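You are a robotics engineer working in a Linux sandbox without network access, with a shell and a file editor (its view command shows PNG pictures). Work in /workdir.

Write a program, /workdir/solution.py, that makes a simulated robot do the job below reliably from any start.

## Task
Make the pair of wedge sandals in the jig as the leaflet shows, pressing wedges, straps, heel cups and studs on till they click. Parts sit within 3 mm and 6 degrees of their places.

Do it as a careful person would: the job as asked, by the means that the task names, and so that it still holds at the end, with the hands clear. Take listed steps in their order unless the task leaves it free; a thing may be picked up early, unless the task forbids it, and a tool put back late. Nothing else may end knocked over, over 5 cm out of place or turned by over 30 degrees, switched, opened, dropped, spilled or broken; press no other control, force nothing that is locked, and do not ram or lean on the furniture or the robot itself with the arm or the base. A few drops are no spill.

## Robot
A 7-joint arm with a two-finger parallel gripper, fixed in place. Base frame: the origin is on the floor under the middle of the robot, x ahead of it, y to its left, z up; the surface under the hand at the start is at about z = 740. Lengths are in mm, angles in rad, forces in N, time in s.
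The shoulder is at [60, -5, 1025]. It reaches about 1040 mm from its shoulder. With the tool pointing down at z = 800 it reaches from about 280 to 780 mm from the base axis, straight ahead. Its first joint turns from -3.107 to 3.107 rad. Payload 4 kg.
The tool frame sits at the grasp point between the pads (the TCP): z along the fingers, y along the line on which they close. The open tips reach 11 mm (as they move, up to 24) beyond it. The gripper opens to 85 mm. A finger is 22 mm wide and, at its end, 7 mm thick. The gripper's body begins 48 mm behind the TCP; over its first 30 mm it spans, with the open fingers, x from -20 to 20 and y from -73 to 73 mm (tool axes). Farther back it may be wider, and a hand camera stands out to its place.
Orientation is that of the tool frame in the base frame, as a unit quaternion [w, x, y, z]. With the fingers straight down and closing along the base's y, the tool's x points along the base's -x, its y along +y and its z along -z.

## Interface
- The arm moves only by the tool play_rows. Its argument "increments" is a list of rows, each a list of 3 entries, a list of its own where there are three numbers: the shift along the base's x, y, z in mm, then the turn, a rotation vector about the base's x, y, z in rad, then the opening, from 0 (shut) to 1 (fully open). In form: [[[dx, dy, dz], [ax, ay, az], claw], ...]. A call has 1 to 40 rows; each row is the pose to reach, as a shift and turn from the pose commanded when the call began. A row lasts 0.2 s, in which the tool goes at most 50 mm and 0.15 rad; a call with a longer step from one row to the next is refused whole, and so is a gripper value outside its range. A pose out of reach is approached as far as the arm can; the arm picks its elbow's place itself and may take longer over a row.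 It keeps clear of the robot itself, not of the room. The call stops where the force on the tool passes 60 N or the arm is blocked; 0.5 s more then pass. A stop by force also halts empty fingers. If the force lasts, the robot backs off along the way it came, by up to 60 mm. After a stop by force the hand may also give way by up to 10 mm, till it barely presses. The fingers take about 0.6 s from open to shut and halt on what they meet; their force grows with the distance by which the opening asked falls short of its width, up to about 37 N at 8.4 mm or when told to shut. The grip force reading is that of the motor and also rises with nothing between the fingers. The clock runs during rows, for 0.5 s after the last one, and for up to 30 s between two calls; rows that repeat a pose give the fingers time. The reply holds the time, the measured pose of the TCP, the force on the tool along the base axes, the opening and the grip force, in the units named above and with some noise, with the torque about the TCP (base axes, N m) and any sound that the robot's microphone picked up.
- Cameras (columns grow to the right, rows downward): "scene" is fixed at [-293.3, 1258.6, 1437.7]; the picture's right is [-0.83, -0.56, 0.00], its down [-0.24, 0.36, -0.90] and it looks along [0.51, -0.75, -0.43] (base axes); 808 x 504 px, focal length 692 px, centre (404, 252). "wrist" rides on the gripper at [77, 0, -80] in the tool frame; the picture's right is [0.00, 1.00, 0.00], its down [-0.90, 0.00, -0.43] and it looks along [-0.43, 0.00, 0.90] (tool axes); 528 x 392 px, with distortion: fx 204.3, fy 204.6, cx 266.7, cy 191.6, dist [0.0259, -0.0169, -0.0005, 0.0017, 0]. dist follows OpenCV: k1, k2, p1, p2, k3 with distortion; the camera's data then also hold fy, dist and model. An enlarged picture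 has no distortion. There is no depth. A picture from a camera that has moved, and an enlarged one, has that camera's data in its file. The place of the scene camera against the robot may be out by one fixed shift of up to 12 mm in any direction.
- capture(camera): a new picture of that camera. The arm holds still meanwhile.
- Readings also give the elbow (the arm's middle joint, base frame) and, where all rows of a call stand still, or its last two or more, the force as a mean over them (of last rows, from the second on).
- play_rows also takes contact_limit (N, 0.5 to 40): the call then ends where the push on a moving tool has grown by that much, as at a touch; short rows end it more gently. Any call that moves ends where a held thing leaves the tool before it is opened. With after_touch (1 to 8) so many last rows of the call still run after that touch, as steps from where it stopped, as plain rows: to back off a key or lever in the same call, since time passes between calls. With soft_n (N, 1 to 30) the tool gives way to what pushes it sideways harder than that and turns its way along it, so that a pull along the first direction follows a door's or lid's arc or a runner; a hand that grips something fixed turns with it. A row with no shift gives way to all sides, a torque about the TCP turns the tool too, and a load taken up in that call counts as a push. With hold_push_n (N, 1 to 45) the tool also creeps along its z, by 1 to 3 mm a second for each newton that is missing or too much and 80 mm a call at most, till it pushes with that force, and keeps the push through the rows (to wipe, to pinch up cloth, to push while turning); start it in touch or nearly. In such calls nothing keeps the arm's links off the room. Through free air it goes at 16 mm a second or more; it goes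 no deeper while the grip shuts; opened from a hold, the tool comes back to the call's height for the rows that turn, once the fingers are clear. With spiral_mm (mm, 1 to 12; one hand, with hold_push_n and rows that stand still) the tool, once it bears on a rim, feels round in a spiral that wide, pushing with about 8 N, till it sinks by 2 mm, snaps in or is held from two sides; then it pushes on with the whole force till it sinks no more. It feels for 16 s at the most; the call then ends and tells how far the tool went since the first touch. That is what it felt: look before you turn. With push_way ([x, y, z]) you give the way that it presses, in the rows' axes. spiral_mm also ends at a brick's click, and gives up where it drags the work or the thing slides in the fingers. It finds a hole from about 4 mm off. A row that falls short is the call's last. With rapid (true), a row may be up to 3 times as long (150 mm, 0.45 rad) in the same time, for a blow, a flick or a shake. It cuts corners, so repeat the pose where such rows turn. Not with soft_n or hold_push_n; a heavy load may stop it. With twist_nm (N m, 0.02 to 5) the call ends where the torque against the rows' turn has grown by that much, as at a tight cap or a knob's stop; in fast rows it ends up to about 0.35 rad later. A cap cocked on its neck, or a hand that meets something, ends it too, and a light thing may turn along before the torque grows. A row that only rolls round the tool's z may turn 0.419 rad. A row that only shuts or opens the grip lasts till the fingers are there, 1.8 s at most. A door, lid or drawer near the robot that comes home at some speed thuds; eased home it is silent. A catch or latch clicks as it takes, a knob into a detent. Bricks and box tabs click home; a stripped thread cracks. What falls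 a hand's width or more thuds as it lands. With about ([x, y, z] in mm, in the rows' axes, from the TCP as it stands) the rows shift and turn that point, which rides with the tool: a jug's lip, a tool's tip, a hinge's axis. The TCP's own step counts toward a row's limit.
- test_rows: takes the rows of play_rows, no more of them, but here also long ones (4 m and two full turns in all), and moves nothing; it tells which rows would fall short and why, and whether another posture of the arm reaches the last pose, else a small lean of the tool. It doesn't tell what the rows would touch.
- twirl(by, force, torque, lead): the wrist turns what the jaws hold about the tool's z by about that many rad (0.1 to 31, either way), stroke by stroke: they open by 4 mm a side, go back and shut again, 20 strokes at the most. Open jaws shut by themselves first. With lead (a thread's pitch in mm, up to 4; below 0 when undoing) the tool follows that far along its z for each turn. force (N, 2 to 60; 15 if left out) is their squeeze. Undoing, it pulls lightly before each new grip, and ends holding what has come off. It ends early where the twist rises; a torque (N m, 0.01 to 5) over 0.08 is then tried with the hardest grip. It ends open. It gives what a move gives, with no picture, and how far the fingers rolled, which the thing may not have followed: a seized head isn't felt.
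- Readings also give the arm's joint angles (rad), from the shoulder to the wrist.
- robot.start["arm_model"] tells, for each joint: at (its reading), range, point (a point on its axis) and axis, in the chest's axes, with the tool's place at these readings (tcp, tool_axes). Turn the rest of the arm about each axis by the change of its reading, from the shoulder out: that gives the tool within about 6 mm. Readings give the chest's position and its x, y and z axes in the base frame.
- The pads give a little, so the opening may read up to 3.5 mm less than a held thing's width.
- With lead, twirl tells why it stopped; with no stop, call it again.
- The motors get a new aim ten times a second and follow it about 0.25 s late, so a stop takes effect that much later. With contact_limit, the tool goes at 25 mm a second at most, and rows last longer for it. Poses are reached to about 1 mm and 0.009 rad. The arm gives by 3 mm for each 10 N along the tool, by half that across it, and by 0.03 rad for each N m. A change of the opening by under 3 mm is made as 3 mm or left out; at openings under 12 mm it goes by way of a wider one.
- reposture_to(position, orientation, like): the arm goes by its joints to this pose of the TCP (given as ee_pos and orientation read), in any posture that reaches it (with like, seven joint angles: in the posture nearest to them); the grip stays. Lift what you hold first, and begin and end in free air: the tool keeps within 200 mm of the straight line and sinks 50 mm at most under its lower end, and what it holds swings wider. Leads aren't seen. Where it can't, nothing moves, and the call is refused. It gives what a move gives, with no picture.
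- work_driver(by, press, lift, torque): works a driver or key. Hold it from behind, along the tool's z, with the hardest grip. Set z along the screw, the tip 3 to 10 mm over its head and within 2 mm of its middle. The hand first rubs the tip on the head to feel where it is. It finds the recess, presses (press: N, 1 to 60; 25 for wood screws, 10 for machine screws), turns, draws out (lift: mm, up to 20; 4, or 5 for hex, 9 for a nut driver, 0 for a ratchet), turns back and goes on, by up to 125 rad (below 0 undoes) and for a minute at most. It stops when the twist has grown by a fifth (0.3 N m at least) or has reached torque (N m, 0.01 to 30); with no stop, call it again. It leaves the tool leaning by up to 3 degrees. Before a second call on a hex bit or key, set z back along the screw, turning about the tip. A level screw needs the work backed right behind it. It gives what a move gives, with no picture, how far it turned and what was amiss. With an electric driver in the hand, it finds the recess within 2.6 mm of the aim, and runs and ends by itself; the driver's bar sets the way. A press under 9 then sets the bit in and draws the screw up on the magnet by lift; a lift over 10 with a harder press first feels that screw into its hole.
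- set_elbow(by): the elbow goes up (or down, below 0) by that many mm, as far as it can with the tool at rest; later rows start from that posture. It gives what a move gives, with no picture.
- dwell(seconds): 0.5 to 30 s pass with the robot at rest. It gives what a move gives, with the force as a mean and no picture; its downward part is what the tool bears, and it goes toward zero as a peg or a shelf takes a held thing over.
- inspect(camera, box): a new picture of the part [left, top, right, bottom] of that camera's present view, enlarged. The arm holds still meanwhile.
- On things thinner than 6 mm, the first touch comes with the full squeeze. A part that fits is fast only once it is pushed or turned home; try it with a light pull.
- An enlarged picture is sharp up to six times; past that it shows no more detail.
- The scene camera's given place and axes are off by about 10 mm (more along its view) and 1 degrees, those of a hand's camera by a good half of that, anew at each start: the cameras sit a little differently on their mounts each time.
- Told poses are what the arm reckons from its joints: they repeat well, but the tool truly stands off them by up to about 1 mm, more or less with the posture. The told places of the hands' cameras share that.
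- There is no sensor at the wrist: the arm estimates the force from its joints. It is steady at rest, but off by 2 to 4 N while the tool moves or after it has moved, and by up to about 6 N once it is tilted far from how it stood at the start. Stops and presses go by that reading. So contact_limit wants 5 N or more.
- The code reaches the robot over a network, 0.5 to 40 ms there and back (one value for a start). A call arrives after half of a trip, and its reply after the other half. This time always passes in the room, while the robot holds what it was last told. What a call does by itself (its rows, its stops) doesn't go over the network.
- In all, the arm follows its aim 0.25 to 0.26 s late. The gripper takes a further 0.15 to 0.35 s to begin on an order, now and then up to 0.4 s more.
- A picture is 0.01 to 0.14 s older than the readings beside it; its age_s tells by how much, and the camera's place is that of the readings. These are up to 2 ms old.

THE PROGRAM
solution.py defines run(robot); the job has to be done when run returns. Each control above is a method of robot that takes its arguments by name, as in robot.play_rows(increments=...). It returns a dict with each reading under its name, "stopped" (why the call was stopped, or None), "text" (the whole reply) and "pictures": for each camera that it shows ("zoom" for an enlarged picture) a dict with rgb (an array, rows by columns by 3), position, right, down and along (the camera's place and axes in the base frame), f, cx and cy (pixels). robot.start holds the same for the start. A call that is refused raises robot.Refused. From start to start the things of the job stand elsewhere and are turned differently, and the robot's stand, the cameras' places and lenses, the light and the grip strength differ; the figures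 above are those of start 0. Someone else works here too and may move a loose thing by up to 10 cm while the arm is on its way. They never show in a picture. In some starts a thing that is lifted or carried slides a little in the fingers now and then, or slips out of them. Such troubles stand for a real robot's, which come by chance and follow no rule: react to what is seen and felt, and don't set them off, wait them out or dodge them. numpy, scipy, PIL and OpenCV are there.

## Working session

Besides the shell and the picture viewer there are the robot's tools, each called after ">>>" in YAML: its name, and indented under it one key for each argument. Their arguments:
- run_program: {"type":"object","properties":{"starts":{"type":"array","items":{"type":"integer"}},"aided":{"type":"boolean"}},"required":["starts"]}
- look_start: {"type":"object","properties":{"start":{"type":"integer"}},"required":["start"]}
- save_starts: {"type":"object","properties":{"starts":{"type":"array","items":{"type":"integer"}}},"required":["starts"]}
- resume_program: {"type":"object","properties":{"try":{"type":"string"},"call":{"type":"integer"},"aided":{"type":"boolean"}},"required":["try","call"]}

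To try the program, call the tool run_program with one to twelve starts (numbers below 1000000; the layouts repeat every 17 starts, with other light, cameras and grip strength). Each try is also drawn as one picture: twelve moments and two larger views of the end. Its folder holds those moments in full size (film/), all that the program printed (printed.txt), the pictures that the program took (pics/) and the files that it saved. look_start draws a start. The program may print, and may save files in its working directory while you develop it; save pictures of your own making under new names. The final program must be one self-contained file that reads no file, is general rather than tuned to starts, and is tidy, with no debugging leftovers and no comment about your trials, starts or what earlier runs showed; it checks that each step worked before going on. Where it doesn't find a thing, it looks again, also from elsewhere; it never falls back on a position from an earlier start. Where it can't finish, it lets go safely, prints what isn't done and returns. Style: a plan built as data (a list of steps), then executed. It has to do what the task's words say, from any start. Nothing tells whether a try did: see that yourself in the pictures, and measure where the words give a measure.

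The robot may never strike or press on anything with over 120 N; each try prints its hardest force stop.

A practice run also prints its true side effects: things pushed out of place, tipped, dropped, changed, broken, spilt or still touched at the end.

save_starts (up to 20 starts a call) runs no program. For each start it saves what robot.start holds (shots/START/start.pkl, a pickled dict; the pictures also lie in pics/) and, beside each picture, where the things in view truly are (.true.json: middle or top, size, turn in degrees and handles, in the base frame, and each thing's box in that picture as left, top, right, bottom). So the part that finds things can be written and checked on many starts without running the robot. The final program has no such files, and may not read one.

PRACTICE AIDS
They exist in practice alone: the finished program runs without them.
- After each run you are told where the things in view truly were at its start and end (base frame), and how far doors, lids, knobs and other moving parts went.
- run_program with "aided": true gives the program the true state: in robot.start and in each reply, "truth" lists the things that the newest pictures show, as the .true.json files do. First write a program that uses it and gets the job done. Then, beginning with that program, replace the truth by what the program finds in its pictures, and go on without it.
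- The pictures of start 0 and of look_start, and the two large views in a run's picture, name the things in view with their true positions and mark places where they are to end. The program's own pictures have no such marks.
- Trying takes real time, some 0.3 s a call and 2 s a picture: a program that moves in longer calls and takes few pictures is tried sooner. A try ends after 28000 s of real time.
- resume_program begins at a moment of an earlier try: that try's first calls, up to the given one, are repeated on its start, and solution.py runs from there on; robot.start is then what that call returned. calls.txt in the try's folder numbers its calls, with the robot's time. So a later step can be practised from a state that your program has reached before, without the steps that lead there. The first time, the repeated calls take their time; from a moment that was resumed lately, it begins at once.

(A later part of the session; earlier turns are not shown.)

```bash
cd /workdir; cat src/h_job.py
```

```text
# ----------------------------------------------------------------------------------- job

CALIBRATION_VIEWS = (0.5, np.pi / 2, 1.7), (0.45, np.pi, 0.2), (0.15, 0, -0.2), (0.5, -np.pi / 2, -1.7)
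SURVEY = [(x, 0) for x in range(520, -521, -260)] + [(x, 290) for x in range(-520, 521, 260)]
SEARCHES = (400, 0.9, 0.0), (280, -0.9, 0.0), (330, 2.2, 1.0)
FOLLOW_UPS = (330, None), (450, 1.5), (270, -1.5), (450, -1.5)
REVIEWS = (0, 0), (np.pi / 2, 1.6), (-np.pi / 2, -1.6), (np.pi, 0), (0.8, -1.6), (-0.8, 1.6)
ATTEMPTS = 8
SLIDES = [shift(z=z) @ turn(y=y) @ turn(z=swivel)
          for z in (0, 6) for y in np.linspace(-0.52, 0.52, 9) for swivel in (-0.14, 0, 0.14)]
TILTS = [shift(z=z) @ turn(x, y) for z in (3, 9, 16) for x in (-0.15, 0, 0.15) for y in (-0.15, 0, 0.15)]


def search_grid(distance):
    return [(x, y) for x in np.linspace(-560, 560, int(2200 / distance)) for y in np.linspace(-20, 330, int(1000 / distance))]


def jig_in(view, near, reach):
    """The jig as a camera sees it whose own pose may still be well off."""
    kind, evidence = KINDS["jig"], (2 * view.likeness("wood") - 1) * view.open
    jig = view.search(kind, view.guesses(kind, evidence, [*near, TABLE], reach), FREE)
    return jig if jig and jig.support > SURE else None


def calibrated(sightings, mount):
    """The camera's mount and the jig's pose that agree best with all sightings of the jig."""
    def errors(x):
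        jig, parts = sightings[0][1].pose @ nudge(x[6:]), [x[:6] / np.repeat([20, 0.05], 3)]
        parts.append(jig[:2, 2] / 0.0005)
        for tool, seen in sightings:
            pose = tool @ mount @ nudge(x[:6]) @ inverse(tool @ mount) @ seen.pose
            error = np.r_[pose[:3, 3] - jig[:3, 3], rotation_vector(pose @ inverse(jig))]
            spread = np.linalg.inv(seen.information) + np.diag(np.repeat([0.35, 0.0015], 3) ** 2)
            parts.append(np.linalg.solve(np.linalg.cholesky(spread), error))
        return np.concatenate(parts)

    best = least_squares(errors, np.zeros(12), x_scale=np.tile(np.repeat([1, 0.003], 3), 2))
    return mount @ nudge(best.x[:6]), sightings[0][1].pose @ nudge(best.x[6:]), abs(best.fun).max()


class Job:
    def __init__(self, robot):
        self.arm, self.scene, self.jig, self.grasp = Arm(robot), Scene(), None, None
        self.spurned, self.random = [], np.random.default_rng(0)

    def find_jig(self):
        """Looks from where the arm is, then all round, till the jig is seen."""
        arm = self.arm
        for bearing in (None, 0.0, 0.7, -0.7, 1.4, -1.4):
            if bearing is not None:
                arm.unwind(arm.viewpoint(apply(turn(z=bearing), [450, 0, TABLE]), 440))
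            jig = jig_in(arm.view(), arm.tool[:2, 3], 450)
            if jig:
                return jig
        raise Trouble("the jig is not to be seen")

    def calibrate(self):
        """Finds the jig's pose and the camera's true place on the hand from several views."""
        arm, jig, sightings = self.arm, self.find_jig(), []
        for n, (lean, lean_to, spin) in enumerate(CALIBRATION_VIEWS[::-1 if arm.joints[6] > 0 else 1]):
            poses = [arm.viewpoint(jig.centre, 330, lean * part, lean_to, spin) for part in (1, 0.7, 0.4, 0)]
            pose = first_reachable(poses)
            if n:
                arm.visit(pose, self.scene.terrain())
            else:
                arm.unwind(pose)
            seen = jig_in(arm.view(apply(jig.pose, 1.1 * jig.kind.corners)), jig.centre[:2], 70)
            if seen:
                sightings.append((arm.tool, seen))
        if len(sightings) < 3:
            raise Trouble("the camera could not be calibrated")
        arm.mount, pose, _ = calibrated(sightings, arm.mount)
        self.jig = Thing(jig.kind, pose)
        self.scene.fixed, self.scene.floor = [self.jig], pose[2, 3] - JIG_THICKNESS

    def look_at(self, target, distance=400, spin=None, lean_to=0.0, lost=None):
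        """Takes in what lies round a point of the table, from as steeply above as the arm can.

        Gives the parts of the sort `lost` that have turned up.
        """
        arm, terrain, target = self.arm, self.scene.terrain(), np.r_[target[:2], self.scene.floor]
        if spin is None:
            spin = wrap(heading(self.jig.pose) + np.pi / 2 - azimuth(target))
        for lean in (0.1, -0.1, 0.2, -0.2, 0.3, -0.3, 0.4, -0.4, 0.5, 0.6, 0.7, 0.8):
            pose = arm.viewpoint(target, distance, lean, lean_to, spin)
            if reachable(pose) and terrain.clearance(apply(pose, BODY_POINTS), 22) > 20:
                arm.visit(pose, terrain)
                field = level(rectangle(-0.6, 0.34, -0.6, 0.6), 1) * distance
                return self.scene.update(arm.view(apply(arm.tool @ shift(*arm.mount[:3, 3]), field)), lost)
        return []

    def survey(self):
        arm, target = self.arm, apply(self.jig.pose, [100, 400, 0])
        ahead = wrap(heading(self.jig.pose) + np.pi / 2 - azimuth(target))
        poses = [arm.viewpoint(target, distance, 0.7, ahead, ahead) for distance in (620, 590, 560, 530)]
        arm.visit(first_reachable(poses), self.scene.terrain())
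        self.scene.furnish(arm.view(), self.jig.pose)
        for x, y in SURVEY:
            self.look_at(apply(self.jig.pose, [x, y, 0]))

    def glance(self, thing):
        """Takes a close look at a thing and what lies round it, from where the hand is."""
        around = thing.centre + level(circle(thing.kind.radius + 35, 12), 0)
        self.scene.update(self.arm.view(np.vstack([around, around + 20 * UP])), suspect=thing)

    def face(self, thing, side):
        """Brings the camera close to a thing, with a free sight from as near to this side as may be."""
        arm, terrain = self.arm, self.scene.terrain()
        poses = np.array([arm.viewpoint(thing.centre, distance + thing.kind.radius, lean, lean_to, spin)
                          for distance in (160, 240) for lean in (0.1, 0.35, 0.6) for lean_to in YAWS
                          for spin in np.linspace(-2, 2, 5)])
        hand = placed(poses, np.vstack([BODY_POINTS, fingers(FINGER_POINTS, arm.opening)]))
        eyes = (poses @ arm.mount)[:, :3, 3]
        rays = np.linspace(thing.centre, eyes, 30, axis=1)[:, 3:]
        price = (10 * ~reachable(poses) + 20 * (terrain.clearance(hand, 22) < 15)
                 + (self.scene.terrain(thing).clearance(rays, 4) < 0)
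                 + np.linalg.norm(unit(eyes - thing.centre) - side, axis=1)
                 + [0.1 * apart(arm.tool, pose) + pose[2, 3] / 1000 for pose in poses])
        arm.visit(poses[np.argmin(price)], terrain)

    def examine(self, thing):
        """Looks closely at a thing from a new side. Tells whether it is there; if not, it is forgotten."""
        scene, sight = self.scene, (self.arm.tool @ self.arm.mount)[:3, 3] - thing.centre
        bearing = np.arctan2(sight[1], sight[0]) + self.random.uniform(1.5, 4.8)
        self.face(thing, apply(turn(z=bearing), [0.5, 0, 0.87]))
        self.glance(thing)
        near = scene.find(thing.kind, near=thing)
        scene.loose = [t for t in scene.loose if t not in near or t.credible]
        return any(t.credible for t in near)

    def tell_top(self, thing):
        """Finds out by its stitches which way up a heel cup stands. Tells whether it is one that stands."""
        if thing.kind is not KINDS["heel cup"] or abs(thing.pose[2, 2]) < 0.9 or not thing.credible:
            return False
        self.face(thing, unit(0.7 * UP - thing.pose[:3, 1]))
        view = self.arm.view(thing.kind.outline(thing.pose, 8))
        seen = self.scene.check(view, thing.kind, thing.pose, 3, thing)
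        if view.stitching(seen.pose @ CUP_OVERTURNED) > view.stitching(seen.pose) + 0.05:
            thing.pose = thing.pose @ CUP_OVERTURNED
        return True

    def seek(self, kind, *view):
        """Looks for a lost part. Tells whether it has turned up and a close look bears that out."""
        return any(self.examine(thing) for thing in self.look_at(*view, lost=kind))

    def follow_up(self):
        """Looks round the places from which things have gone, till they turn up."""
        for thing in list(self.scene.gone):
            for distance, spin in FOLLOW_UPS:
                if not self.scene.lacks(thing.kind) or self.seek(thing.kind, thing.centre, distance, spin):
                    break
        self.scene.gone = []

    def search(self, kind):
        """Looks all over the table for a sort of part, from nearer and from other sides each time."""
        for distance, spin, lean_to in SEARCHES:
            places = [apply(self.jig.pose, [x, y, 0]) for x, y in search_grid(distance)]
            while places:
                places.sort(key=lambda place: -np.linalg.norm(place - self.arm.tool[:3, 3]))
                if self.seek(kind, places.pop(), distance, spin, lean_to):
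                    return
        raise Missing(f"no {kind.name} is to be found")

    def base_of(self, step):
        return next(t for t in self.scene.fixed if t.kind is step.base)

    def seat_of(self, step):
        return self.base_of(step).pose @ step.seat

    def route(self, step):
        """A part that others sit on goes the way round in which their seats are given."""
        scene, kind = self.scene, step.kind
        turns = 1 if any(other.base is kind for other in PLAN) else None
        seats = [self.seat_of(step) @ symmetry for symmetry in kind.symmetries[:turns]]
        spots = scene.spots(self.jig.pose, kind, scene.terrain())
        return Route(kind, seats, spots, scene.terrain(*filter(scene.on_jig, scene.find(kind))))

    def approach(self, route):
        """Goes over the part that is best to take, till a look from there bears the plan out."""
        arm, scene, looked = self.arm, self.scene, []
        for _ in range(10):
            self.follow_up()
            if not scene.find(route.kind):
                self.search(route.kind)
            moves = {t: route.from_pose(t.pose, scene.level(t.kind, t.pose), scene.terrain(t), arm.tool, self.spurned)
                     for t in scene.find(route.kind)}
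            thing = min(moves, key=lambda t: moves[t].price - 4 * t.support - 40 * scene.on_jig(t) * t.support)
            grasp = moves[thing].grasp
            if not grasp or (thing in looked and not thing.credible):
                if not self.examine(thing):
                    scene.gone.append(thing)
                continue
            hover = shift(z=40 + thing.kind.radius / 2) @ thing.pose @ grasp.pose
            arm.opening = grasp.opening
            if thing in looked and close(hover, arm.tool, 15, 0.3):
                return thing, moves[thing]
            arm.travel(hover, scene.terrain())
            if looked.count(thing) > 1:
                return thing, moves[thing]
            self.glance(thing)
            near = [t for t in scene.find(route.kind) if np.linalg.norm(t.centre - thing.centre) < 15]
            looked += near + [t for t in near if self.tell_top(t)]
        raise Trouble(f"the {route.kind.name} can't be taken")

    def reach_for(self, thing, grasp):
        """Brings the open fingers round a part; where they have to go very low, they feel for the table."""
        arm, kind, goal = self.arm, thing.kind, thing.pose @ grasp.pose
        floor = self.scene.level(kind, thing.pose)
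        shut, opened = [apply(goal, fingers(FINGER_POINTS, width))[:, 2].min() - floor
                        for width in (grasp.width, grasp.opening)]
        height = min(kind.outline(thing.pose, 0)[:, 2].max() - floor - opened + 14, 50)
        arm.line(shift(z=height) @ thing.pose @ grasp.start, 20)
        seen = self.scene.check(arm.view(kind.outline(thing.pose, 8)), kind, thing.pose, 3, thing)
        if seen.seen > 0.3 and (seen.support < LIKELY / 2 or np.linalg.norm(seen.centre - thing.centre) > 4):
            self.spurned.append(goal)
            raise Trouble("the part has moved")
        if grasp.run_up:
            arm.line(thing.pose @ grasp.start, 8)
        touched = arm.lower(shift(z=-opened - 4) @ goal, 7) if shut < 2.5 else arm.lower(goal, 1)
        if touched and arm.tool[2, 3] - goal[2, 3] > max(4.5 - opened, 2):
            self.spurned.append(goal)
            raise Trouble("the fingers met something")
        if shut < 2.5:
            arm.line(shift(z=(arm.tool[2, 3] - goal[2, 3] + opened) * touched) @ goal)

    def pick(self, thing, move):
        """Takes a part: hard where it is to be seated, more gently where it is soft or only turned over."""
        arm, kind, self.grasp, width = self.arm, thing.kind, move.grasp, move.grasp.width
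        self.reach_for(thing, move.grasp)
        squeezed = kind.give * width if kind.give else width if move.seats else 6
        arm.take(thing, width - squeezed if width > 25 else 0)
        self.scene.loose.remove(thing)
        if not arm.holding or not -5 - kind.give * width < arm.width - width < 5:
            arm.held_width = np.inf
            self.spurned.append(thing.pose @ move.grasp.pose)
            raise Trouble("the grip missed")
        arm.line(shift(z=25) @ arm.aim, 10)

    def check_load(self, points=()):
        """Measures how the part sits in the fingers. Gives the picture, which also holds the points."""
        arm, kind = self.arm, self.arm.load.kind
        pose = arm.tool @ arm.load.pose
        view = arm.view(np.vstack([kind.outline(pose, 8), *points]))
        share = 1 - kind.give if arm.width < 20 else min((arm.width - 0.6) / self.grasp.width, 1)
        shape = kind.squeezed(inverse(arm.load.pose), share if kind.give and share < 0.975 else 1)
        pads = arm.tool @ shift(z=fingertip(arm.width) - 6)
        held = view.follow(shape, pose, [pads @ slide @ inverse(pads) @ pose for slide in SLIDES])
        if held.support < LIKELY or not arm.holding:
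            raise Trouble(f"the {kind.name} is not seen in the hand")
        arm.load = Thing(kind, inverse(arm.tool) @ held.pose, held.support)
        return view

    def carry(self, step, route):
        """Takes the part over its seat, or over a resting place if the grip does not do for that."""
        arm, checked = self.arm, False
        for _ in range(5):
            if not arm.holding:
                raise Trouble("the part slipped out")
            move = route.from_hand(self.grasp, arm.load, arm.tool)
            hover = shift(z=step.entry * move.seats + 18) @ move.goal @ move.grasp.pose
            if checked and close(hover, arm.tool, 15, 0.3):
                return move
            arm.travel(hover, self.scene.terrain())
            checked = self.check_load()
        raise Trouble("the part does not keep its place in the hand")

    def release(self):
        arm = self.arm
        thing, arm.load = Thing(arm.load.kind, arm.tool @ arm.load.pose), None
        arm.grip(self.grasp.opening)
        if self.grasp.run_up:
            arm.line(arm.aim @ shift(z=-self.grasp.run_up), 8)
        top = apply(thing.pose, thing.kind.corners)[:, 2].max()
        arm.line(shift(z=max(top - arm.tool[2, 3], 0) + 45) @ arm.aim, 15)
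        return thing

    def rest(self, move):
        """Sets the part down on the table."""
        arm, goal = self.arm, move.goal @ move.grasp.pose
        arm.line(shift(z=12) @ goal, 20)
        arm.lower(shift(z=-4) @ goal, 7)
        thing = self.release()
        thing.pose = thing.kind.resting(thing.pose, self.scene.floor)
        self.scene.loose.append(thing)

    def correction(self, view, step, part):
        """How the seat lies in this picture, as against where it was thought to be."""
        base = self.base_of(step)
        screens = self.scene.screens(view, base.kind, base.pose, base) + [part.triangles]
        seen = view.fit(base.kind, base.pose, LEVEL, 2.5, screens)
        return seen.pose @ inverse(base.pose) if seen.support > LIKELY else np.eye(4)

    def aim(self, step, move):
        """Lines the part up just over its seat. Tells the tool's pose that would have it seated.

        Tells nothing if the part has shifted so far in the fingers that the move has to be planned anew.
        """
        arm, seat = self.arm, move.goal
        goal = planned = seat @ move.grasp.pose
        for _ in range(4):
            arm.line(shift(z=step.entry + 6) @ goal, 10)
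            view = self.check_load([step.kind.outline(shift(z=-10) @ seat, 0.3 * step.kind.radius)])
            held = Thing(step.kind, arm.tool @ arm.load.pose)
            before, goal = goal, self.correction(view, step, held) @ seat @ inverse(arm.load.pose)
            if not close(planned, goal, 6, 0.1):
                return None
            if close(before, goal, 1.5, 0.03):
                break
        arm.line(shift(z=step.entry + 3) @ goal, 1.5)
        return goal

    def insert(self, step, move):
        """Lets the part down into its seat, feeling for the way in where it catches. Tells whether it let go."""
        arm, home = self.arm, self.aim(step, move)
        if home is None:
            return False
        arm.sounds.clear()
        arm.lower(shift(z=-3) @ home, step.entry + 6)
        flush, sank = home[2, 3] + (2.5 if step.clicks else 0.8), np.inf
        while sank > 1.5 and arm.tool[2, 3] > flush and arm.holding and not arm.clicked:
            sank = arm.push(10)
        if arm.tool[2, 3] > home[2, 3] + 3.5 and arm.holding and not arm.clicked:
            arm.push(10, spiral_mm=2)
        is_in = arm.tool[2, 3] < home[2, 3] + 3.5
        if is_in and step.clicks and arm.holding and not arm.clicked:
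            arm.push(np.clip(0.55 * arm.squeeze, 8, 20))
        if arm.force[2] > 6:
            arm.push(3)
        if is_in or arm.clicked or not arm.holding:
            self.release()
            return True
        arm.line(shift(z=step.entry + 10) @ arm.aim, 5)
        return False

    def press(self, step, seat):
        """Pushes a part home with the fingertips, harder and harder till it clicks."""
        arm, press = self.arm, step.kind.press
        goals = [seat @ symmetry @ shift(*press.point) @ turn(z=quarter) @ DOWN @ shift(z=-fingertip(press.opening))
                 for symmetry in step.kind.symmetries for quarter in (np.pi / 2, -np.pi / 2)]
        goal = min(goals, key=lambda goal: difference(goal, arm.tool)[1] + 9 * ~reachable(goal))
        arm.opening = press.opening
        arm.travel(shift(z=40) @ goal, self.scene.terrain())
        arm.lower(shift(z=-3) @ goal, 8)
        for force in (24, 28, 32, 36, 40, 45) if step.clicks else (10,):
            if not arm.clicked:
                arm.push(force)
        arm.push(3)
        arm.opening = 70
        arm.line(shift(z=50) @ arm.aim, 15)

    def observe(self, step, seat):
        """The part as it lies at its seat."""
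        kind = step.kind
        view = self.arm.view(kind.outline(seat, 16))
        centre = shift(*apply(seat, kind.centre))
        askew = [centre @ tilt @ inverse(centre) @ seat for tilt in TILTS]
        screens = self.scene.screens(view, kind, seat)
        part = view.follow(kind, seat, askew, screens)
        return part if view.filling(part, screens) > FILLED / 2 else Thing(kind, seat, 0.0)

    def settle(self, step, seat):
        """Makes sure that the part is home: by its click if it has one, and by its looks.

        One that has snapped and popped by turns counts as home once the hardest press brings no sound.
        """
        arm, scene, quiet = self.arm, self.scene, False
        for tries in range(4):
            part = self.observe(step, seat)
            off = step.kind.offset(seat, part.pose) if part.support > LIKELY else np.inf
            fast = arm.clicked or (quiet and arm.sounds["snap"] and off < 2.5)
            if fast if step.clicks else off < 2.5:
                error = inverse(seat) @ part.pose if off < 2.5 else np.eye(4)
                scene.fixed.append(Thing(step.kind, seat @ shift(*error[:2, 3]) @ turn(z=heading(error))))
                return
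            if off == np.inf and tries < 3:
                arm.visit(arm.viewpoint(part.centre, 200, 0.3, 0, 1.2 * tries - 1.2), scene.terrain())
            elif off < 6 and tries < 3:
                heard = arm.sounds.copy()
                scene.loose.append(part)
                self.press(step, seat)
                scene.loose.remove(part)
                quiet = arm.sounds == heard
        (scene.loose if part.support > LIKELY else scene.gone).append(part)
        raise Trouble("the part is not home")

    def fetch_and_seat(self, step):
        route = self.route(step)
        for _ in range(7):
            if not self.arm.load:
                self.pick(*self.approach(route))
            move = self.carry(step, route)
            if not move.seats:
                self.rest(move)
            elif self.insert(step, move):
                return self.settle(step, move.goal)
        raise Trouble("the part does not go in")

    def set_down(self):
        """Puts what is in the hand on a free place of the table, as nearly at rest as the arm can."""
        arm, scene, load = self.arm, self.scene, self.arm.load
        terrain = scene.terrain()
        rest = frame(load.kind.resting(arm.tool @ load.pose, scene.floor)[:3, :3])
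        goals = [load.kind.standing(turn(z=yaw) @ rest, spot) @ inverse(load.pose)
                 for spot in scene.spots(self.jig.pose, load.kind, terrain) for yaw in YAWS]
        goal = min(goals, key=lambda goal: apart(arm.tool, goal) + 9 * ~reachable(goal), default=arm.aim)
        arm.travel(shift(z=35) @ goal, terrain)
        arm.lower(shift(z=-10) @ goal, 15)
        scene.gone.append(self.release())

    def withdraw(self):
        """Gets the hand empty and clear of the work."""
        arm, scene = self.arm, self.scene
        if arm.load and not arm.holding:
            scene.gone.append(Thing(arm.load.kind, arm.tool @ arm.load.pose))
            arm.load = None
            arm.grip(self.grasp.opening)
        try:
            arm.line(shift(z=max(scene.floor + 170 - arm.tool[2, 3], 10)) @ arm.aim, 15)
        except FellShort:
            arm.unwind(arm.viewpoint(self.jig.centre, 400))
        if arm.holding:
            self.set_down()
        arm.opening = 70

    def recover(self, step, hopeful):
        """Withdraws and looks at where things went wrong.

        If hopeful, it first sees whether the part has come to lie in its seat, and tells so.
        """
        arm, scene, seat = self.arm, self.scene, self.seat_of(step)
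        place, centre = arm.tool[:3, 3].copy(), apply(seat, step.kind.centre)
        self.withdraw()
        if hopeful and np.linalg.norm((place - centre)[:2]) < step.kind.radius + 40:
            arm.visit(first_reachable([arm.viewpoint(centre, 130 + step.kind.radius, lean) for lean in (0, 0.2, -0.2)]),
                      scene.terrain())
            part = self.observe(step, seat)
            if part.support > LIKELY and step.kind.offset(seat, part.pose) < 6:
                scene.loose = [t for t in scene.loose if t.kind is not step.kind or not overlap(t, part)]
                scene.gone = [t for t in scene.gone if t.kind is not step.kind]
                return True
        if not scene.gone:
            self.look_at(place + 40 * unit(place * [1, 1, 0]), 330)
        self.follow_up()
        return False

    def do(self, step):
        """Takes one step of the plan; after any trouble it takes it up anew.

        A part that is found lying in its seat gets one more press; if that fails, it is taken out again.
        """
        self.arm.sounds.clear()
        pressed = False
        for attempt in range(ATTEMPTS):
            try:
                pressed = attempt > 0 and self.recover(step, not pressed)
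                return self.settle(step, self.seat_of(step)) if pressed else self.fetch_and_seat(step)
            except Missing:
                raise
            except Trouble as trouble:
                print(f"{step.title}: {trouble}")
        raise Trouble(f"the {step.title} would not go on")

    def review(self):
        """Looks at the finished pair from several sides. Tells the steps whose parts are not in place."""
        arm, scene = self.arm, self.scene
        amiss = {step.title: thing for step, thing in zip(PLAN, scene.fixed[-len(PLAN):])}
        for lean_to, spin in REVIEWS:
            pose = arm.viewpoint(self.jig.centre + 45 * UP, 270, 0.45, lean_to, spin)
            if amiss and reachable(pose):
                arm.visit(pose, scene.terrain())
                view = arm.view(np.vstack([apply(t.pose, t.kind.corners) for t in amiss.values()]))
                for title, thing in list(amiss.items()):
                    screens = scene.screens(view, thing.kind, thing.pose, thing)
                    seen = view.fit(thing.kind, thing.pose, LEVEL, 2.5, screens)
                    enough = POOR if view.filling(seen, screens) > FILLED else LIKELY
                    if seen.support > enough and thing.kind.offset(thing.pose, seen.pose) < 3:
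                        del amiss[title]
        return [step for step in PLAN if step.title in amiss]


def run(robot):
    job, undone = Job(robot), list(PLAN)
    try:
        job.calibrate()
        job.survey()
        while undone:
            job.do(undone[0])
            undone.pop(0)
        undone = job.review()
    except (Trouble, robot.Refused) as trouble:
        print(f"Stopped: {trouble}")
        with suppress(Trouble, robot.Refused):
            job.withdraw()
    print("Not done: " + ", ".join(step.title for step in undone) if undone else "Both sandals are made.")
```

```bash
cd /workdir; cat src/a_geometry.py src/e_scene.py
```

```text
"""Makes the pair of wedge sandals in the jig, in the order of the leaflet.

Every part is a small 3D model that is fitted to the edges in enlarged pictures of the
wrist camera. Lengths are in mm, angles in rad, poses are 4 x 4 matrices in the base frame.
"""
from collections import Counter
from contextlib import suppress
from copy import copy
from functools import cache
from typing import NamedTuple

import cv2
import numpy as np
from scipy import ndimage
from scipy.optimize import least_squares
from scipy.spatial import cKDTree
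from scipy.spatial.transform import Rotation, Slerp

# ------------------------------------------------------------------------------ geometry

UP = np.array([0.0, 0.0, 1.0])


def unit(v):
    v = np.asarray(v, float)
    return v / np.maximum(np.linalg.norm(v, axis=-1, keepdims=True), 1e-12)


def wrap(angle):
    return (angle + np.pi) % (2 * np.pi) - np.pi


def frame(rotation=None, position=(0, 0, 0)):
    pose = np.eye(4)
    if rotation is not None:
        pose[:3, :3] = rotation
    pose[:3, 3] = position
    return pose


def shift(x=0.0, y=0.0, z=0.0):
    return frame(None, (x, y, z))


def turn(x=0.0, y=0.0, z=0.0):
    return frame(cv2.Rodrigues(np.array([x, y, z], float))[0])


def nudge(step):
    """The pose for a shift (first three numbers) and a rotation vector (last three)."""
    return shift(*step[:3]) @ turn(*step[3:])


def inverse(pose):
    return frame(pose[:3, :3].T, -pose[:3, :3].T @ pose[:3, 3])


def apply(pose, points):
    return np.asarray(points, float) @ pose[:3, :3].T + pose[:3, 3]


def placed(poses, points):
    """The points under each of many poses."""
    return points @ poses[:, :3, :3].transpose(0, 2, 1) + poses[:, None, :3, 3]


def rotation_vector(pose):
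    return Rotation.from_matrix(pose[:3, :3]).as_rotvec()


def difference(a, b):
    """Distance and angle between two poses."""
    return np.linalg.norm(a[:3, 3] - b[:3, 3]), np.linalg.norm(rotation_vector(inverse(a) @ b))


def close(a, b, distance, angle):
    return bool(np.less(difference(a, b), (distance, angle)).all())


def between(a, b, share):
    step = inverse(a) @ b
    return a @ nudge(share * np.r_[step[:3, 3], rotation_vector(step)])


def heading(pose):
    return np.arctan2(pose[1, 0], pose[0, 0])


def align(a, b):
    """The shortest turn that takes direction a to direction b."""
    axis = np.cross(unit(a) + [1e-9, 0, 0], unit(b))
    return turn(*unit(axis) * np.arctan2(np.linalg.norm(axis), unit(a) @ unit(b)))


def directions(count):
    """Directions spread evenly over all sides."""
    z, angle = np.linspace(-1, 1, count), 2.4 * np.arange(count)
    return np.c_[np.sqrt(1 - z ** 2) * np.cos(angle), np.sqrt(1 - z ** 2) * np.sin(angle), z]



# --------------------------------------------------------------------------------- scene

TABLE = 740.0
NEAR_EDGE = 150.0  # the table may end this far from the jig's middle, on the side of the heels


class Terrain:
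    """The height of everything on the table, widened by several margins."""

    MARGINS = 1, 4, 8, 22

    def __init__(self, things, floor):
        points = np.vstack([[[0, 0, floor]]] + [apply(t.pose, t.kind.points) for t in things])
        self.floor, self.origin = floor, points[:, :2].min(0) - 30
        cells = np.round(points[:, :2] - self.origin).astype(int)
        heights = np.full(cells.max(0) + 30, floor, np.float32)
        np.maximum.at(heights, tuple(cells.T), points[:, 2].astype(np.float32))
        self.heights = {}
        for margin, by in zip(self.MARGINS, np.diff(self.MARGINS, prepend=0)):
            square = np.ones((2 * by + 1,) * 2, np.uint8)
            heights = self.heights[margin] = grown(heights, by) if 1 < by < 5 else cv2.dilate(heights, square)

    def clearance(self, points, margin):
        """How far the points are above the terrain, at the least, along their last but one axis."""
        heights = self.heights[margin]
        cells = np.clip((points[..., :2] - self.origin + 0.5).astype(int), 0, np.array(heights.shape) - 1)
        return (points[..., 2] - heights[cells[..., 0], cells[..., 1]]).min(-1)

    def lift(self, swept):
        """By how much to raise each step of a motion so that it passes well clear: up once, then down."""
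        lift = np.maximum(15 - self.clearance(swept, 22), self.floor + 55 - swept[..., 2].min(1)).clip(0)
        lift = ndimage.maximum_filter1d(lift, 5)
        return np.minimum(np.maximum.accumulate(lift), np.maximum.accumulate(lift[::-1])[::-1])


@cache
def relief(kind):
    return Terrain([Thing(kind, np.eye(4))], -1000.0)


def depth_in(thing, points):
    """How far each point lies under the top of a solid thing."""
    return -relief(thing.kind).clearance(apply(inverse(thing.pose), points)[..., None, :], 1)


class Scene:
    """What is known to be on the table: loose things, and the jig with what sits in it.

    gone: the things that are no longer where they were seen. upset: the sorts that may have tipped over.
    """

    def __init__(self):
        self.loose, self.fixed, self.gone, self.upset, self.floor = [], [], [], set(), TABLE

    def terrain(self, *without):
        return Terrain([t for t in self.loose + self.fixed if t not in without], self.floor)

    def level(self, kind, pose):
        """The height of what most of a part lies on: the table, a board or a sole."""
        points = apply(pose, kind.points[::1 + len(kind.points) // 200])
        below = [t for t in self.loose + self.fixed if t.kind.solid and t.kind is not kind and t.kind not in FURNITURE]
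        heights = [points[:, 2] + depth_in(t, points) for t in below if kind.pinches]
        return float(np.median(np.max([np.full(len(points), self.floor)] + heights, 0)))

    def on_jig(self, thing):
        return abs(apply(inverse(self.fixed[0].pose), thing.centre)[:2]).max() < 135

    def find(self, kind, near=None):
        return [t for t in self.loose if t.kind is kind
                and (near is None or np.linalg.norm(t.centre - near.centre) < kind.radius + 15)]

    def spent(self, kind):
        """Whether all parts of a sort are seated, so that none can lie loose."""
        return 0 < NEEDED[kind] <= sum(t.kind is kind for t in self.fixed)

    def lacks(self, kind):
        """Whether fewer parts of a sort are known for sure than the pair takes."""
        return sum(t.kind is kind and t.support >= SURE for t in self.loose + self.fixed) < NEEDED[kind]

    def spots(self, jig, kind, terrain):
        """Free places beside the jig to rest a part: the roomiest on either side."""
        ring = np.vstack([level(circle(r, 40), terrain.floor + 0.5) for r in np.arange(0, kind.radius + 120, 15)])
        found = []
        for side in (-1, 1):
            places = apply(jig, [(side * x, y, -JIG_THICKNESS) for x in range(210, 520, 20) for y in range(-60, 81, 20)])
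            places[:, 2] = terrain.floor
            blocked = terrain.clearance((places * [1, 1, 0])[:, None, None] + ring[:, None], 8) < 0
            room = np.where(blocked, np.linalg.norm(ring[:, :2], axis=1), kind.radius + 120).min(1)
            room = np.minimum(room, apply(inverse(jig), places)[:, 1] + NEAR_EDGE) - kind.radius
            best = np.argmax(room - 0.25 * abs(np.linalg.norm((places - SHOULDER)[:, :2], axis=1) - 560))
            found += [places[best]] if room[best] > 0 else []
        return found

    def screens(self, view, kind, pose, without=None):
        """The triangles of the things that may stand before something at this pose."""
        eye, centre = view.pose[:3, 3], apply(pose, kind.centre)
        sight = unit(centre - eye)
        return [t.triangles for t in self.loose + self.fixed if t is not without
                and np.linalg.norm(np.cross(t.centre - eye, sight)) < t.kind.radius + kind.radius]

    def grounded(self, view, kind, pose):
        """The pose of rest that the camera sees in the same direction as this one."""
        centre, rest = apply(pose, kind.centre), kind.resting(pose, self.level(kind, pose))
        sight, rise = centre - view.pose[:3, 3], apply(rest, kind.centre)[2] - centre[2]
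        return shift(*sight[:2] * rise / min(sight[2], -50)) @ rest

    def check(self, view, kind, guess, reach, without=None):
        """Fits a guess to the view: at rest or, if that is clearly better, propped up in any way.

        A tiny thing that may have fallen looks much the same however it lies, so all ways are tried.
        The support is nil where the colour is not there.
        """
        screens, guesses = self.screens(view, kind, guess, without), [guess]
        if kind.tiny and kind in self.upset:
            guesses += [shift(*apply(guess, kind.centre)) @ rest @ shift(*-kind.centre)
                        for down in [*kind.downs, *kind.falls] for rest in kind.facings(down, 0.5)]
        thing = best_first(view.refine(kind, self.grounded(view, kind, pose), FLAT, reach, screens)
                           for pose in guesses)[0]
        if kind.pinches and not (kind.tiny and thing.support > LIKELY):
            free = view.refine(kind, guess, FREE, reach, screens)
            sunk = apply(free.pose, kind.corners)[:, 2].min() < self.floor - 3
            if not sunk and free.support > thing.support + 0.04:
                rest = kind.resting(free.pose, self.level(kind, free.pose))
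                thing, free.pose = free, rest if mismatch(kind, rest, free.pose) < 2.6 else free.pose
        if view.filling(thing, screens) < (FILLED if thing.support < SURE else FILLED / 2):
            thing.support = 0.0
        return thing

    def furnish(self, view, jig):
        """Finds the leaflet and the shoe box behind the jig, which the hand has to keep clear of."""
        evidence = (1 - 2 * view.likeness("table")) * view.table_top()
        for kind in FURNITURE:
            guesses = [(score, pose) for x in range(-600, 601, 200)
                       for score, pose in view.guesses(kind, evidence, apply(jig, [x, 430, -JIG_THICKNESS]), 130)
                       if any(abs(heading(inverse(jig) @ pose @ s)) < 0.7 for s in kind.symmetries)]
            thing = view.search(kind, sorted(guesses, key=lambda item: -item[0]), FLAT)
            if thing:
                self.fixed.append(thing)
                evidence = evidence * (1 - view.silhouette(thing.triangles))

    def update(self, view, lost=None, suspect=None):
        """Follows the known things in the view, drops those that are gone and adds new ones.

        The suspect, like all that fit poorly, has to hold out against other readings of the picture.
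        Gives the parts of the sort `lost` that have turned up.
        """
        doubted = []
        self.upset.add(lost)
        for thing in list(self.loose):
            if view.inside(view.pixels(apply(thing.pose, thing.kind.corners))).mean() < 0.5:
                continue
            again = self.check(view, thing.kind, thing.pose, 3, thing)
            if again.seen < max(0.5, thing.seen - 0.3):
                continue
            if again.support < SURE:
                reach = 7 if thing.kind.pinches else 20
                again = best_first([again, self.check(view, thing.kind, thing.pose, reach, thing)])[0]
            if again.support >= LIKELY:
                thing.pose, thing.seen = again.pose, again.seen
            thing.support = 0.0 if self.spent(thing.kind) else again.support
            if thing.support < (SURE if thing.kind.pinches else POOR) or thing is suspect:
                self.loose.remove(thing)
                doubted.append(thing)
        found = self.discover(view)

        def turned_up():
            return [t for t in found if t.kind is lost
                    and not any(t.kind is old.kind and overlap(t, old) for old in doubted)]

        if lost and not turned_up():
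            found += self.hunt(view, lost)
        for thing in doubted:
            rivals = [t for t in self.loose if t.kind.pinches and overlap(t, thing)]
            if thing.support > POOR and all(t.support < thing.support + 0.03 for t in rivals):
                self.loose = [t for t in self.loose if t not in rivals] + [thing]
            elif not any(t.kind is thing.kind for t in found):
                (self.gone if thing.kind.pinches else self.loose).append(thing)
        found = [t for t in found if t in self.loose]
        return turned_up()

    def discover(self, view):
        """Explains patches of colour that no known thing covers, the largest kinds first."""
        table_top = view.table_top()
        masks, found = {t: grown(view.silhouette(t.triangles), 2) > 0 for t in self.loose + self.fixed}, []
        kinds = sorted((k for k in LOOSE_KINDS if not self.spent(k)), key=lambda kind: -kind.area)
        for colour, large in dict.fromkeys((k.colour, k.radius > 140) for k in kinds):
            failed = np.zeros(view.shape, bool)
            while True:
                known = [mask for t, mask in masks.items() if colour == "wood" or not is_board(t.kind)]
                free = table_top & ~np.any([np.zeros(view.shape, bool)] + known, 0)
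                wanted = [k for k in kinds if (k.colour, k.radius > 140) == (colour, large)
                          and (k.pinches or not any(t.kind is k for t in masks))]
                patch = largest_patch(free & ~failed & (view.likeness(colour) > 0.5))
                pixels = np.argwhere(patch)[:, ::-1]
                wanted = [k for k in wanted if view.area(pixels, self.floor) > 0.3 * k.area]
                if not wanted:
                    break
                evidence = (2 * grown(view.likeness(colour), 1) - 1) * free
                new = self.explain(view, wanted, pixels, evidence)
                masks.update({t: grown(view.silhouette(t.triangles), 2) > 0 for t in new})
                self.loose += new
                found += new
                if not any((masks[t] & patch).any() for t in new):
                    failed |= patch
        return found

    def explain(self, view, kinds, pixels, evidence):
        """The thing that fits best to a patch of colour, if any fits."""
        guesses = []
        for kind in kinds:
            ground = view.on_level(pixels, self.floor + min(kind.radius / 4, 12))[:, :2]
            spot, extent = [*(ground.min(0) + ground.max(0)) / 2, self.floor], np.ptp(ground, axis=0).max()
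            tilts = kind.falls if kind in self.upset else []
            ranked = view.guesses(kind, evidence, spot, max(0.5 * kind.radius, (extent - kind.radius) / 2), tilts)
            centre = apply(ranked[0][1], kind.centre)[:2]
            if np.linalg.norm(centre - spot[:2]) > 15:
                ranked = view.guesses(kind, evidence, [*centre, self.floor], 0.4 * kind.radius, tilts)
            guesses += [(score, kind, pose) for score, pose in distinct(kind, ranked, 4 + len(tilts))]
        best = max(score for score, _, _ in guesses)
        rough = [view.fit(kind, pose, FLAT, 3 + kind.radius / 15, self.screens(view, kind, pose))
                 for score, kind, pose in guesses if score > max(0.2, best - 0.25)]
        rough = best_first(t for t in rough if t.support > 0.15)[:3]
        things = [self.check(view, t.kind, t.pose, 3 + t.kind.radius / 25) for t in rough]
        things = [t for t in things if t.seen > (0.55 if t.kind.pinches else 0.3)]
        return self.best_of(t for t in things if t.credible)

    def best_of(self, things):
        """The best of the things that there is room for, as a list of one or none."""
        for thing in best_first(things):
            if not any(overlap(thing, other) for other in self.loose + self.fixed):
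                return [thing]
        return []

    def expected(self, view, colour):
        """How well the known things account for each pixel, should it have this colour."""
        expected = np.zeros(view.shape, np.float32)
        for thing in sorted(self.fixed + self.loose, key=lambda t: t.pose[2, 3] if t.kind.pinches else 0):
            alike = thing.kind.colour == colour or thing.kind in FURNITURE
            mask = grown(view.silhouette(thing.triangles), 2 * alike) > 0
            own = np.maximum(view.likeness(thing.kind.colour)[mask], alike)
            expected[mask] = own if thing.kind.solid else np.maximum(own, expected[mask])
        return np.maximum(expected, ~view.table_top())

    def hunt(self, view, kind):
        """Looks for a part that has fallen: turned in any way, and also on top of other things."""
        likeness, expected = view.likeness(kind.colour), self.expected(view, kind.colour)
        evidence = (grown(likeness, 1) * (2 - expected) - 1) * view.open
        surprise, terrain = likeness * (1 - expected), self.terrain()
        tilts = kind.falls + [down for down in directions(40) if down[2] < -0.8 or not kind.solid]
        left, things = surprise > 0.5, []
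        for _ in range(4):
            patch = left & largest_patch(grown(left.astype(np.uint8), 2) > 0)
            pixels, left = np.argwhere(patch)[:, ::-1], left & ~patch
            if view.area(pixels, self.floor) < 0.15 * kind.area or self.best_of(t for t in things if t.support > SURE):
                break
            for z in self.floor + np.array([0, 25, 55]):
                spot = [*view.on_level(pixels, z + min(kind.radius / 2, 15)).mean(0)[:2], z]
                ranked = view.guesses(kind, evidence, spot, 0.7 * kind.radius, tilts)
                rough = [view.fit(kind, pose, FREE, 3 + kind.radius / 10, self.screens(view, kind, pose))
                         for score, pose in distinct(kind, ranked, 20) if score > 0.2]
                rough = sorted(rough, key=lambda t: -t.support * t.seen)[:5]
                things += [t for t in (self.check(view, kind, guess.pose, 3) for guess in rough)
                           if t.seen > 0.4 and t.support > 0.55
                           and view.filling(t, self.screens(view, kind, t.pose), surprise) > FILLED / 2
                           and terrain.clearance(apply(t.pose, kind.corners), 4) < 15]
        found = self.best_of(things)
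        self.loose += found
        return found


def is_board(kind):
    return kind.colour == "wood" and not kind.pinches


def largest_patch(mask):
    count, labels, stats, _ = cv2.connectedComponentsWithStats(mask.astype(np.uint8))
    return mask & (labels == 1 + np.argmax(stats[1:, 4])) if count > 1 else mask


def mismatch(kind, a, b):
    """How far the points of a thing lie apart in two poses, at most, its symmetry aside."""
    corners = kind.corners[::5]
    return min(np.linalg.norm(apply(a @ s, corners) - apply(b, corners), axis=1).max() for s in kind.symmetries)


def distinct(kind, ranked, count=4):
    """The best of the ranked guesses that differ clearly."""
    chosen = []
    for score, pose in ranked:
        if len(chosen) < count and all(mismatch(kind, pose, other) > 0.25 * kind.radius for _, other in chosen):
            chosen.append((score, pose))
    return chosen


def overlap(a, b):
    """Whether two things claim the same room."""
    if np.linalg.norm(a.centre - b.centre) > a.kind.radius + b.kind.radius:
        return False
    small, large = sorted((a, b), key=lambda t: t.kind.radius)
    if large.kind in FURNITURE:
        x, y, _ = apply(inverse(large.pose), small.centre) - large.kind.centre
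        margin = 8 if small.kind.colour == large.kind.colour else -3
        return bool((np.abs([x, y]) < np.ptp(large.kind.corners, axis=0)[:2] / 2 + margin).all())
    points = apply(small.pose, small.kind.points[::1 + len(small.kind.points) // 300])
    if large.kind.solid:
        depth = depth_in(large, points[:, None] + level(circle(3, 4), 0)).min(1)
        above_bottom = apply(inverse(large.pose), points)[:, 2] > large.kind.corners[:, 2].min() + 1
        if ((depth > 3) & above_bottom).mean() > 0.1:
            return True
    tree = cKDTree(apply(large.pose, large.kind.points[::1 + len(large.kind.points) // 8000]))
    near = np.isfinite(tree.query(points, distance_upper_bound=2.5)[0]).mean()
    return near > (0.6 if is_board(large.kind) else 0.3)
```

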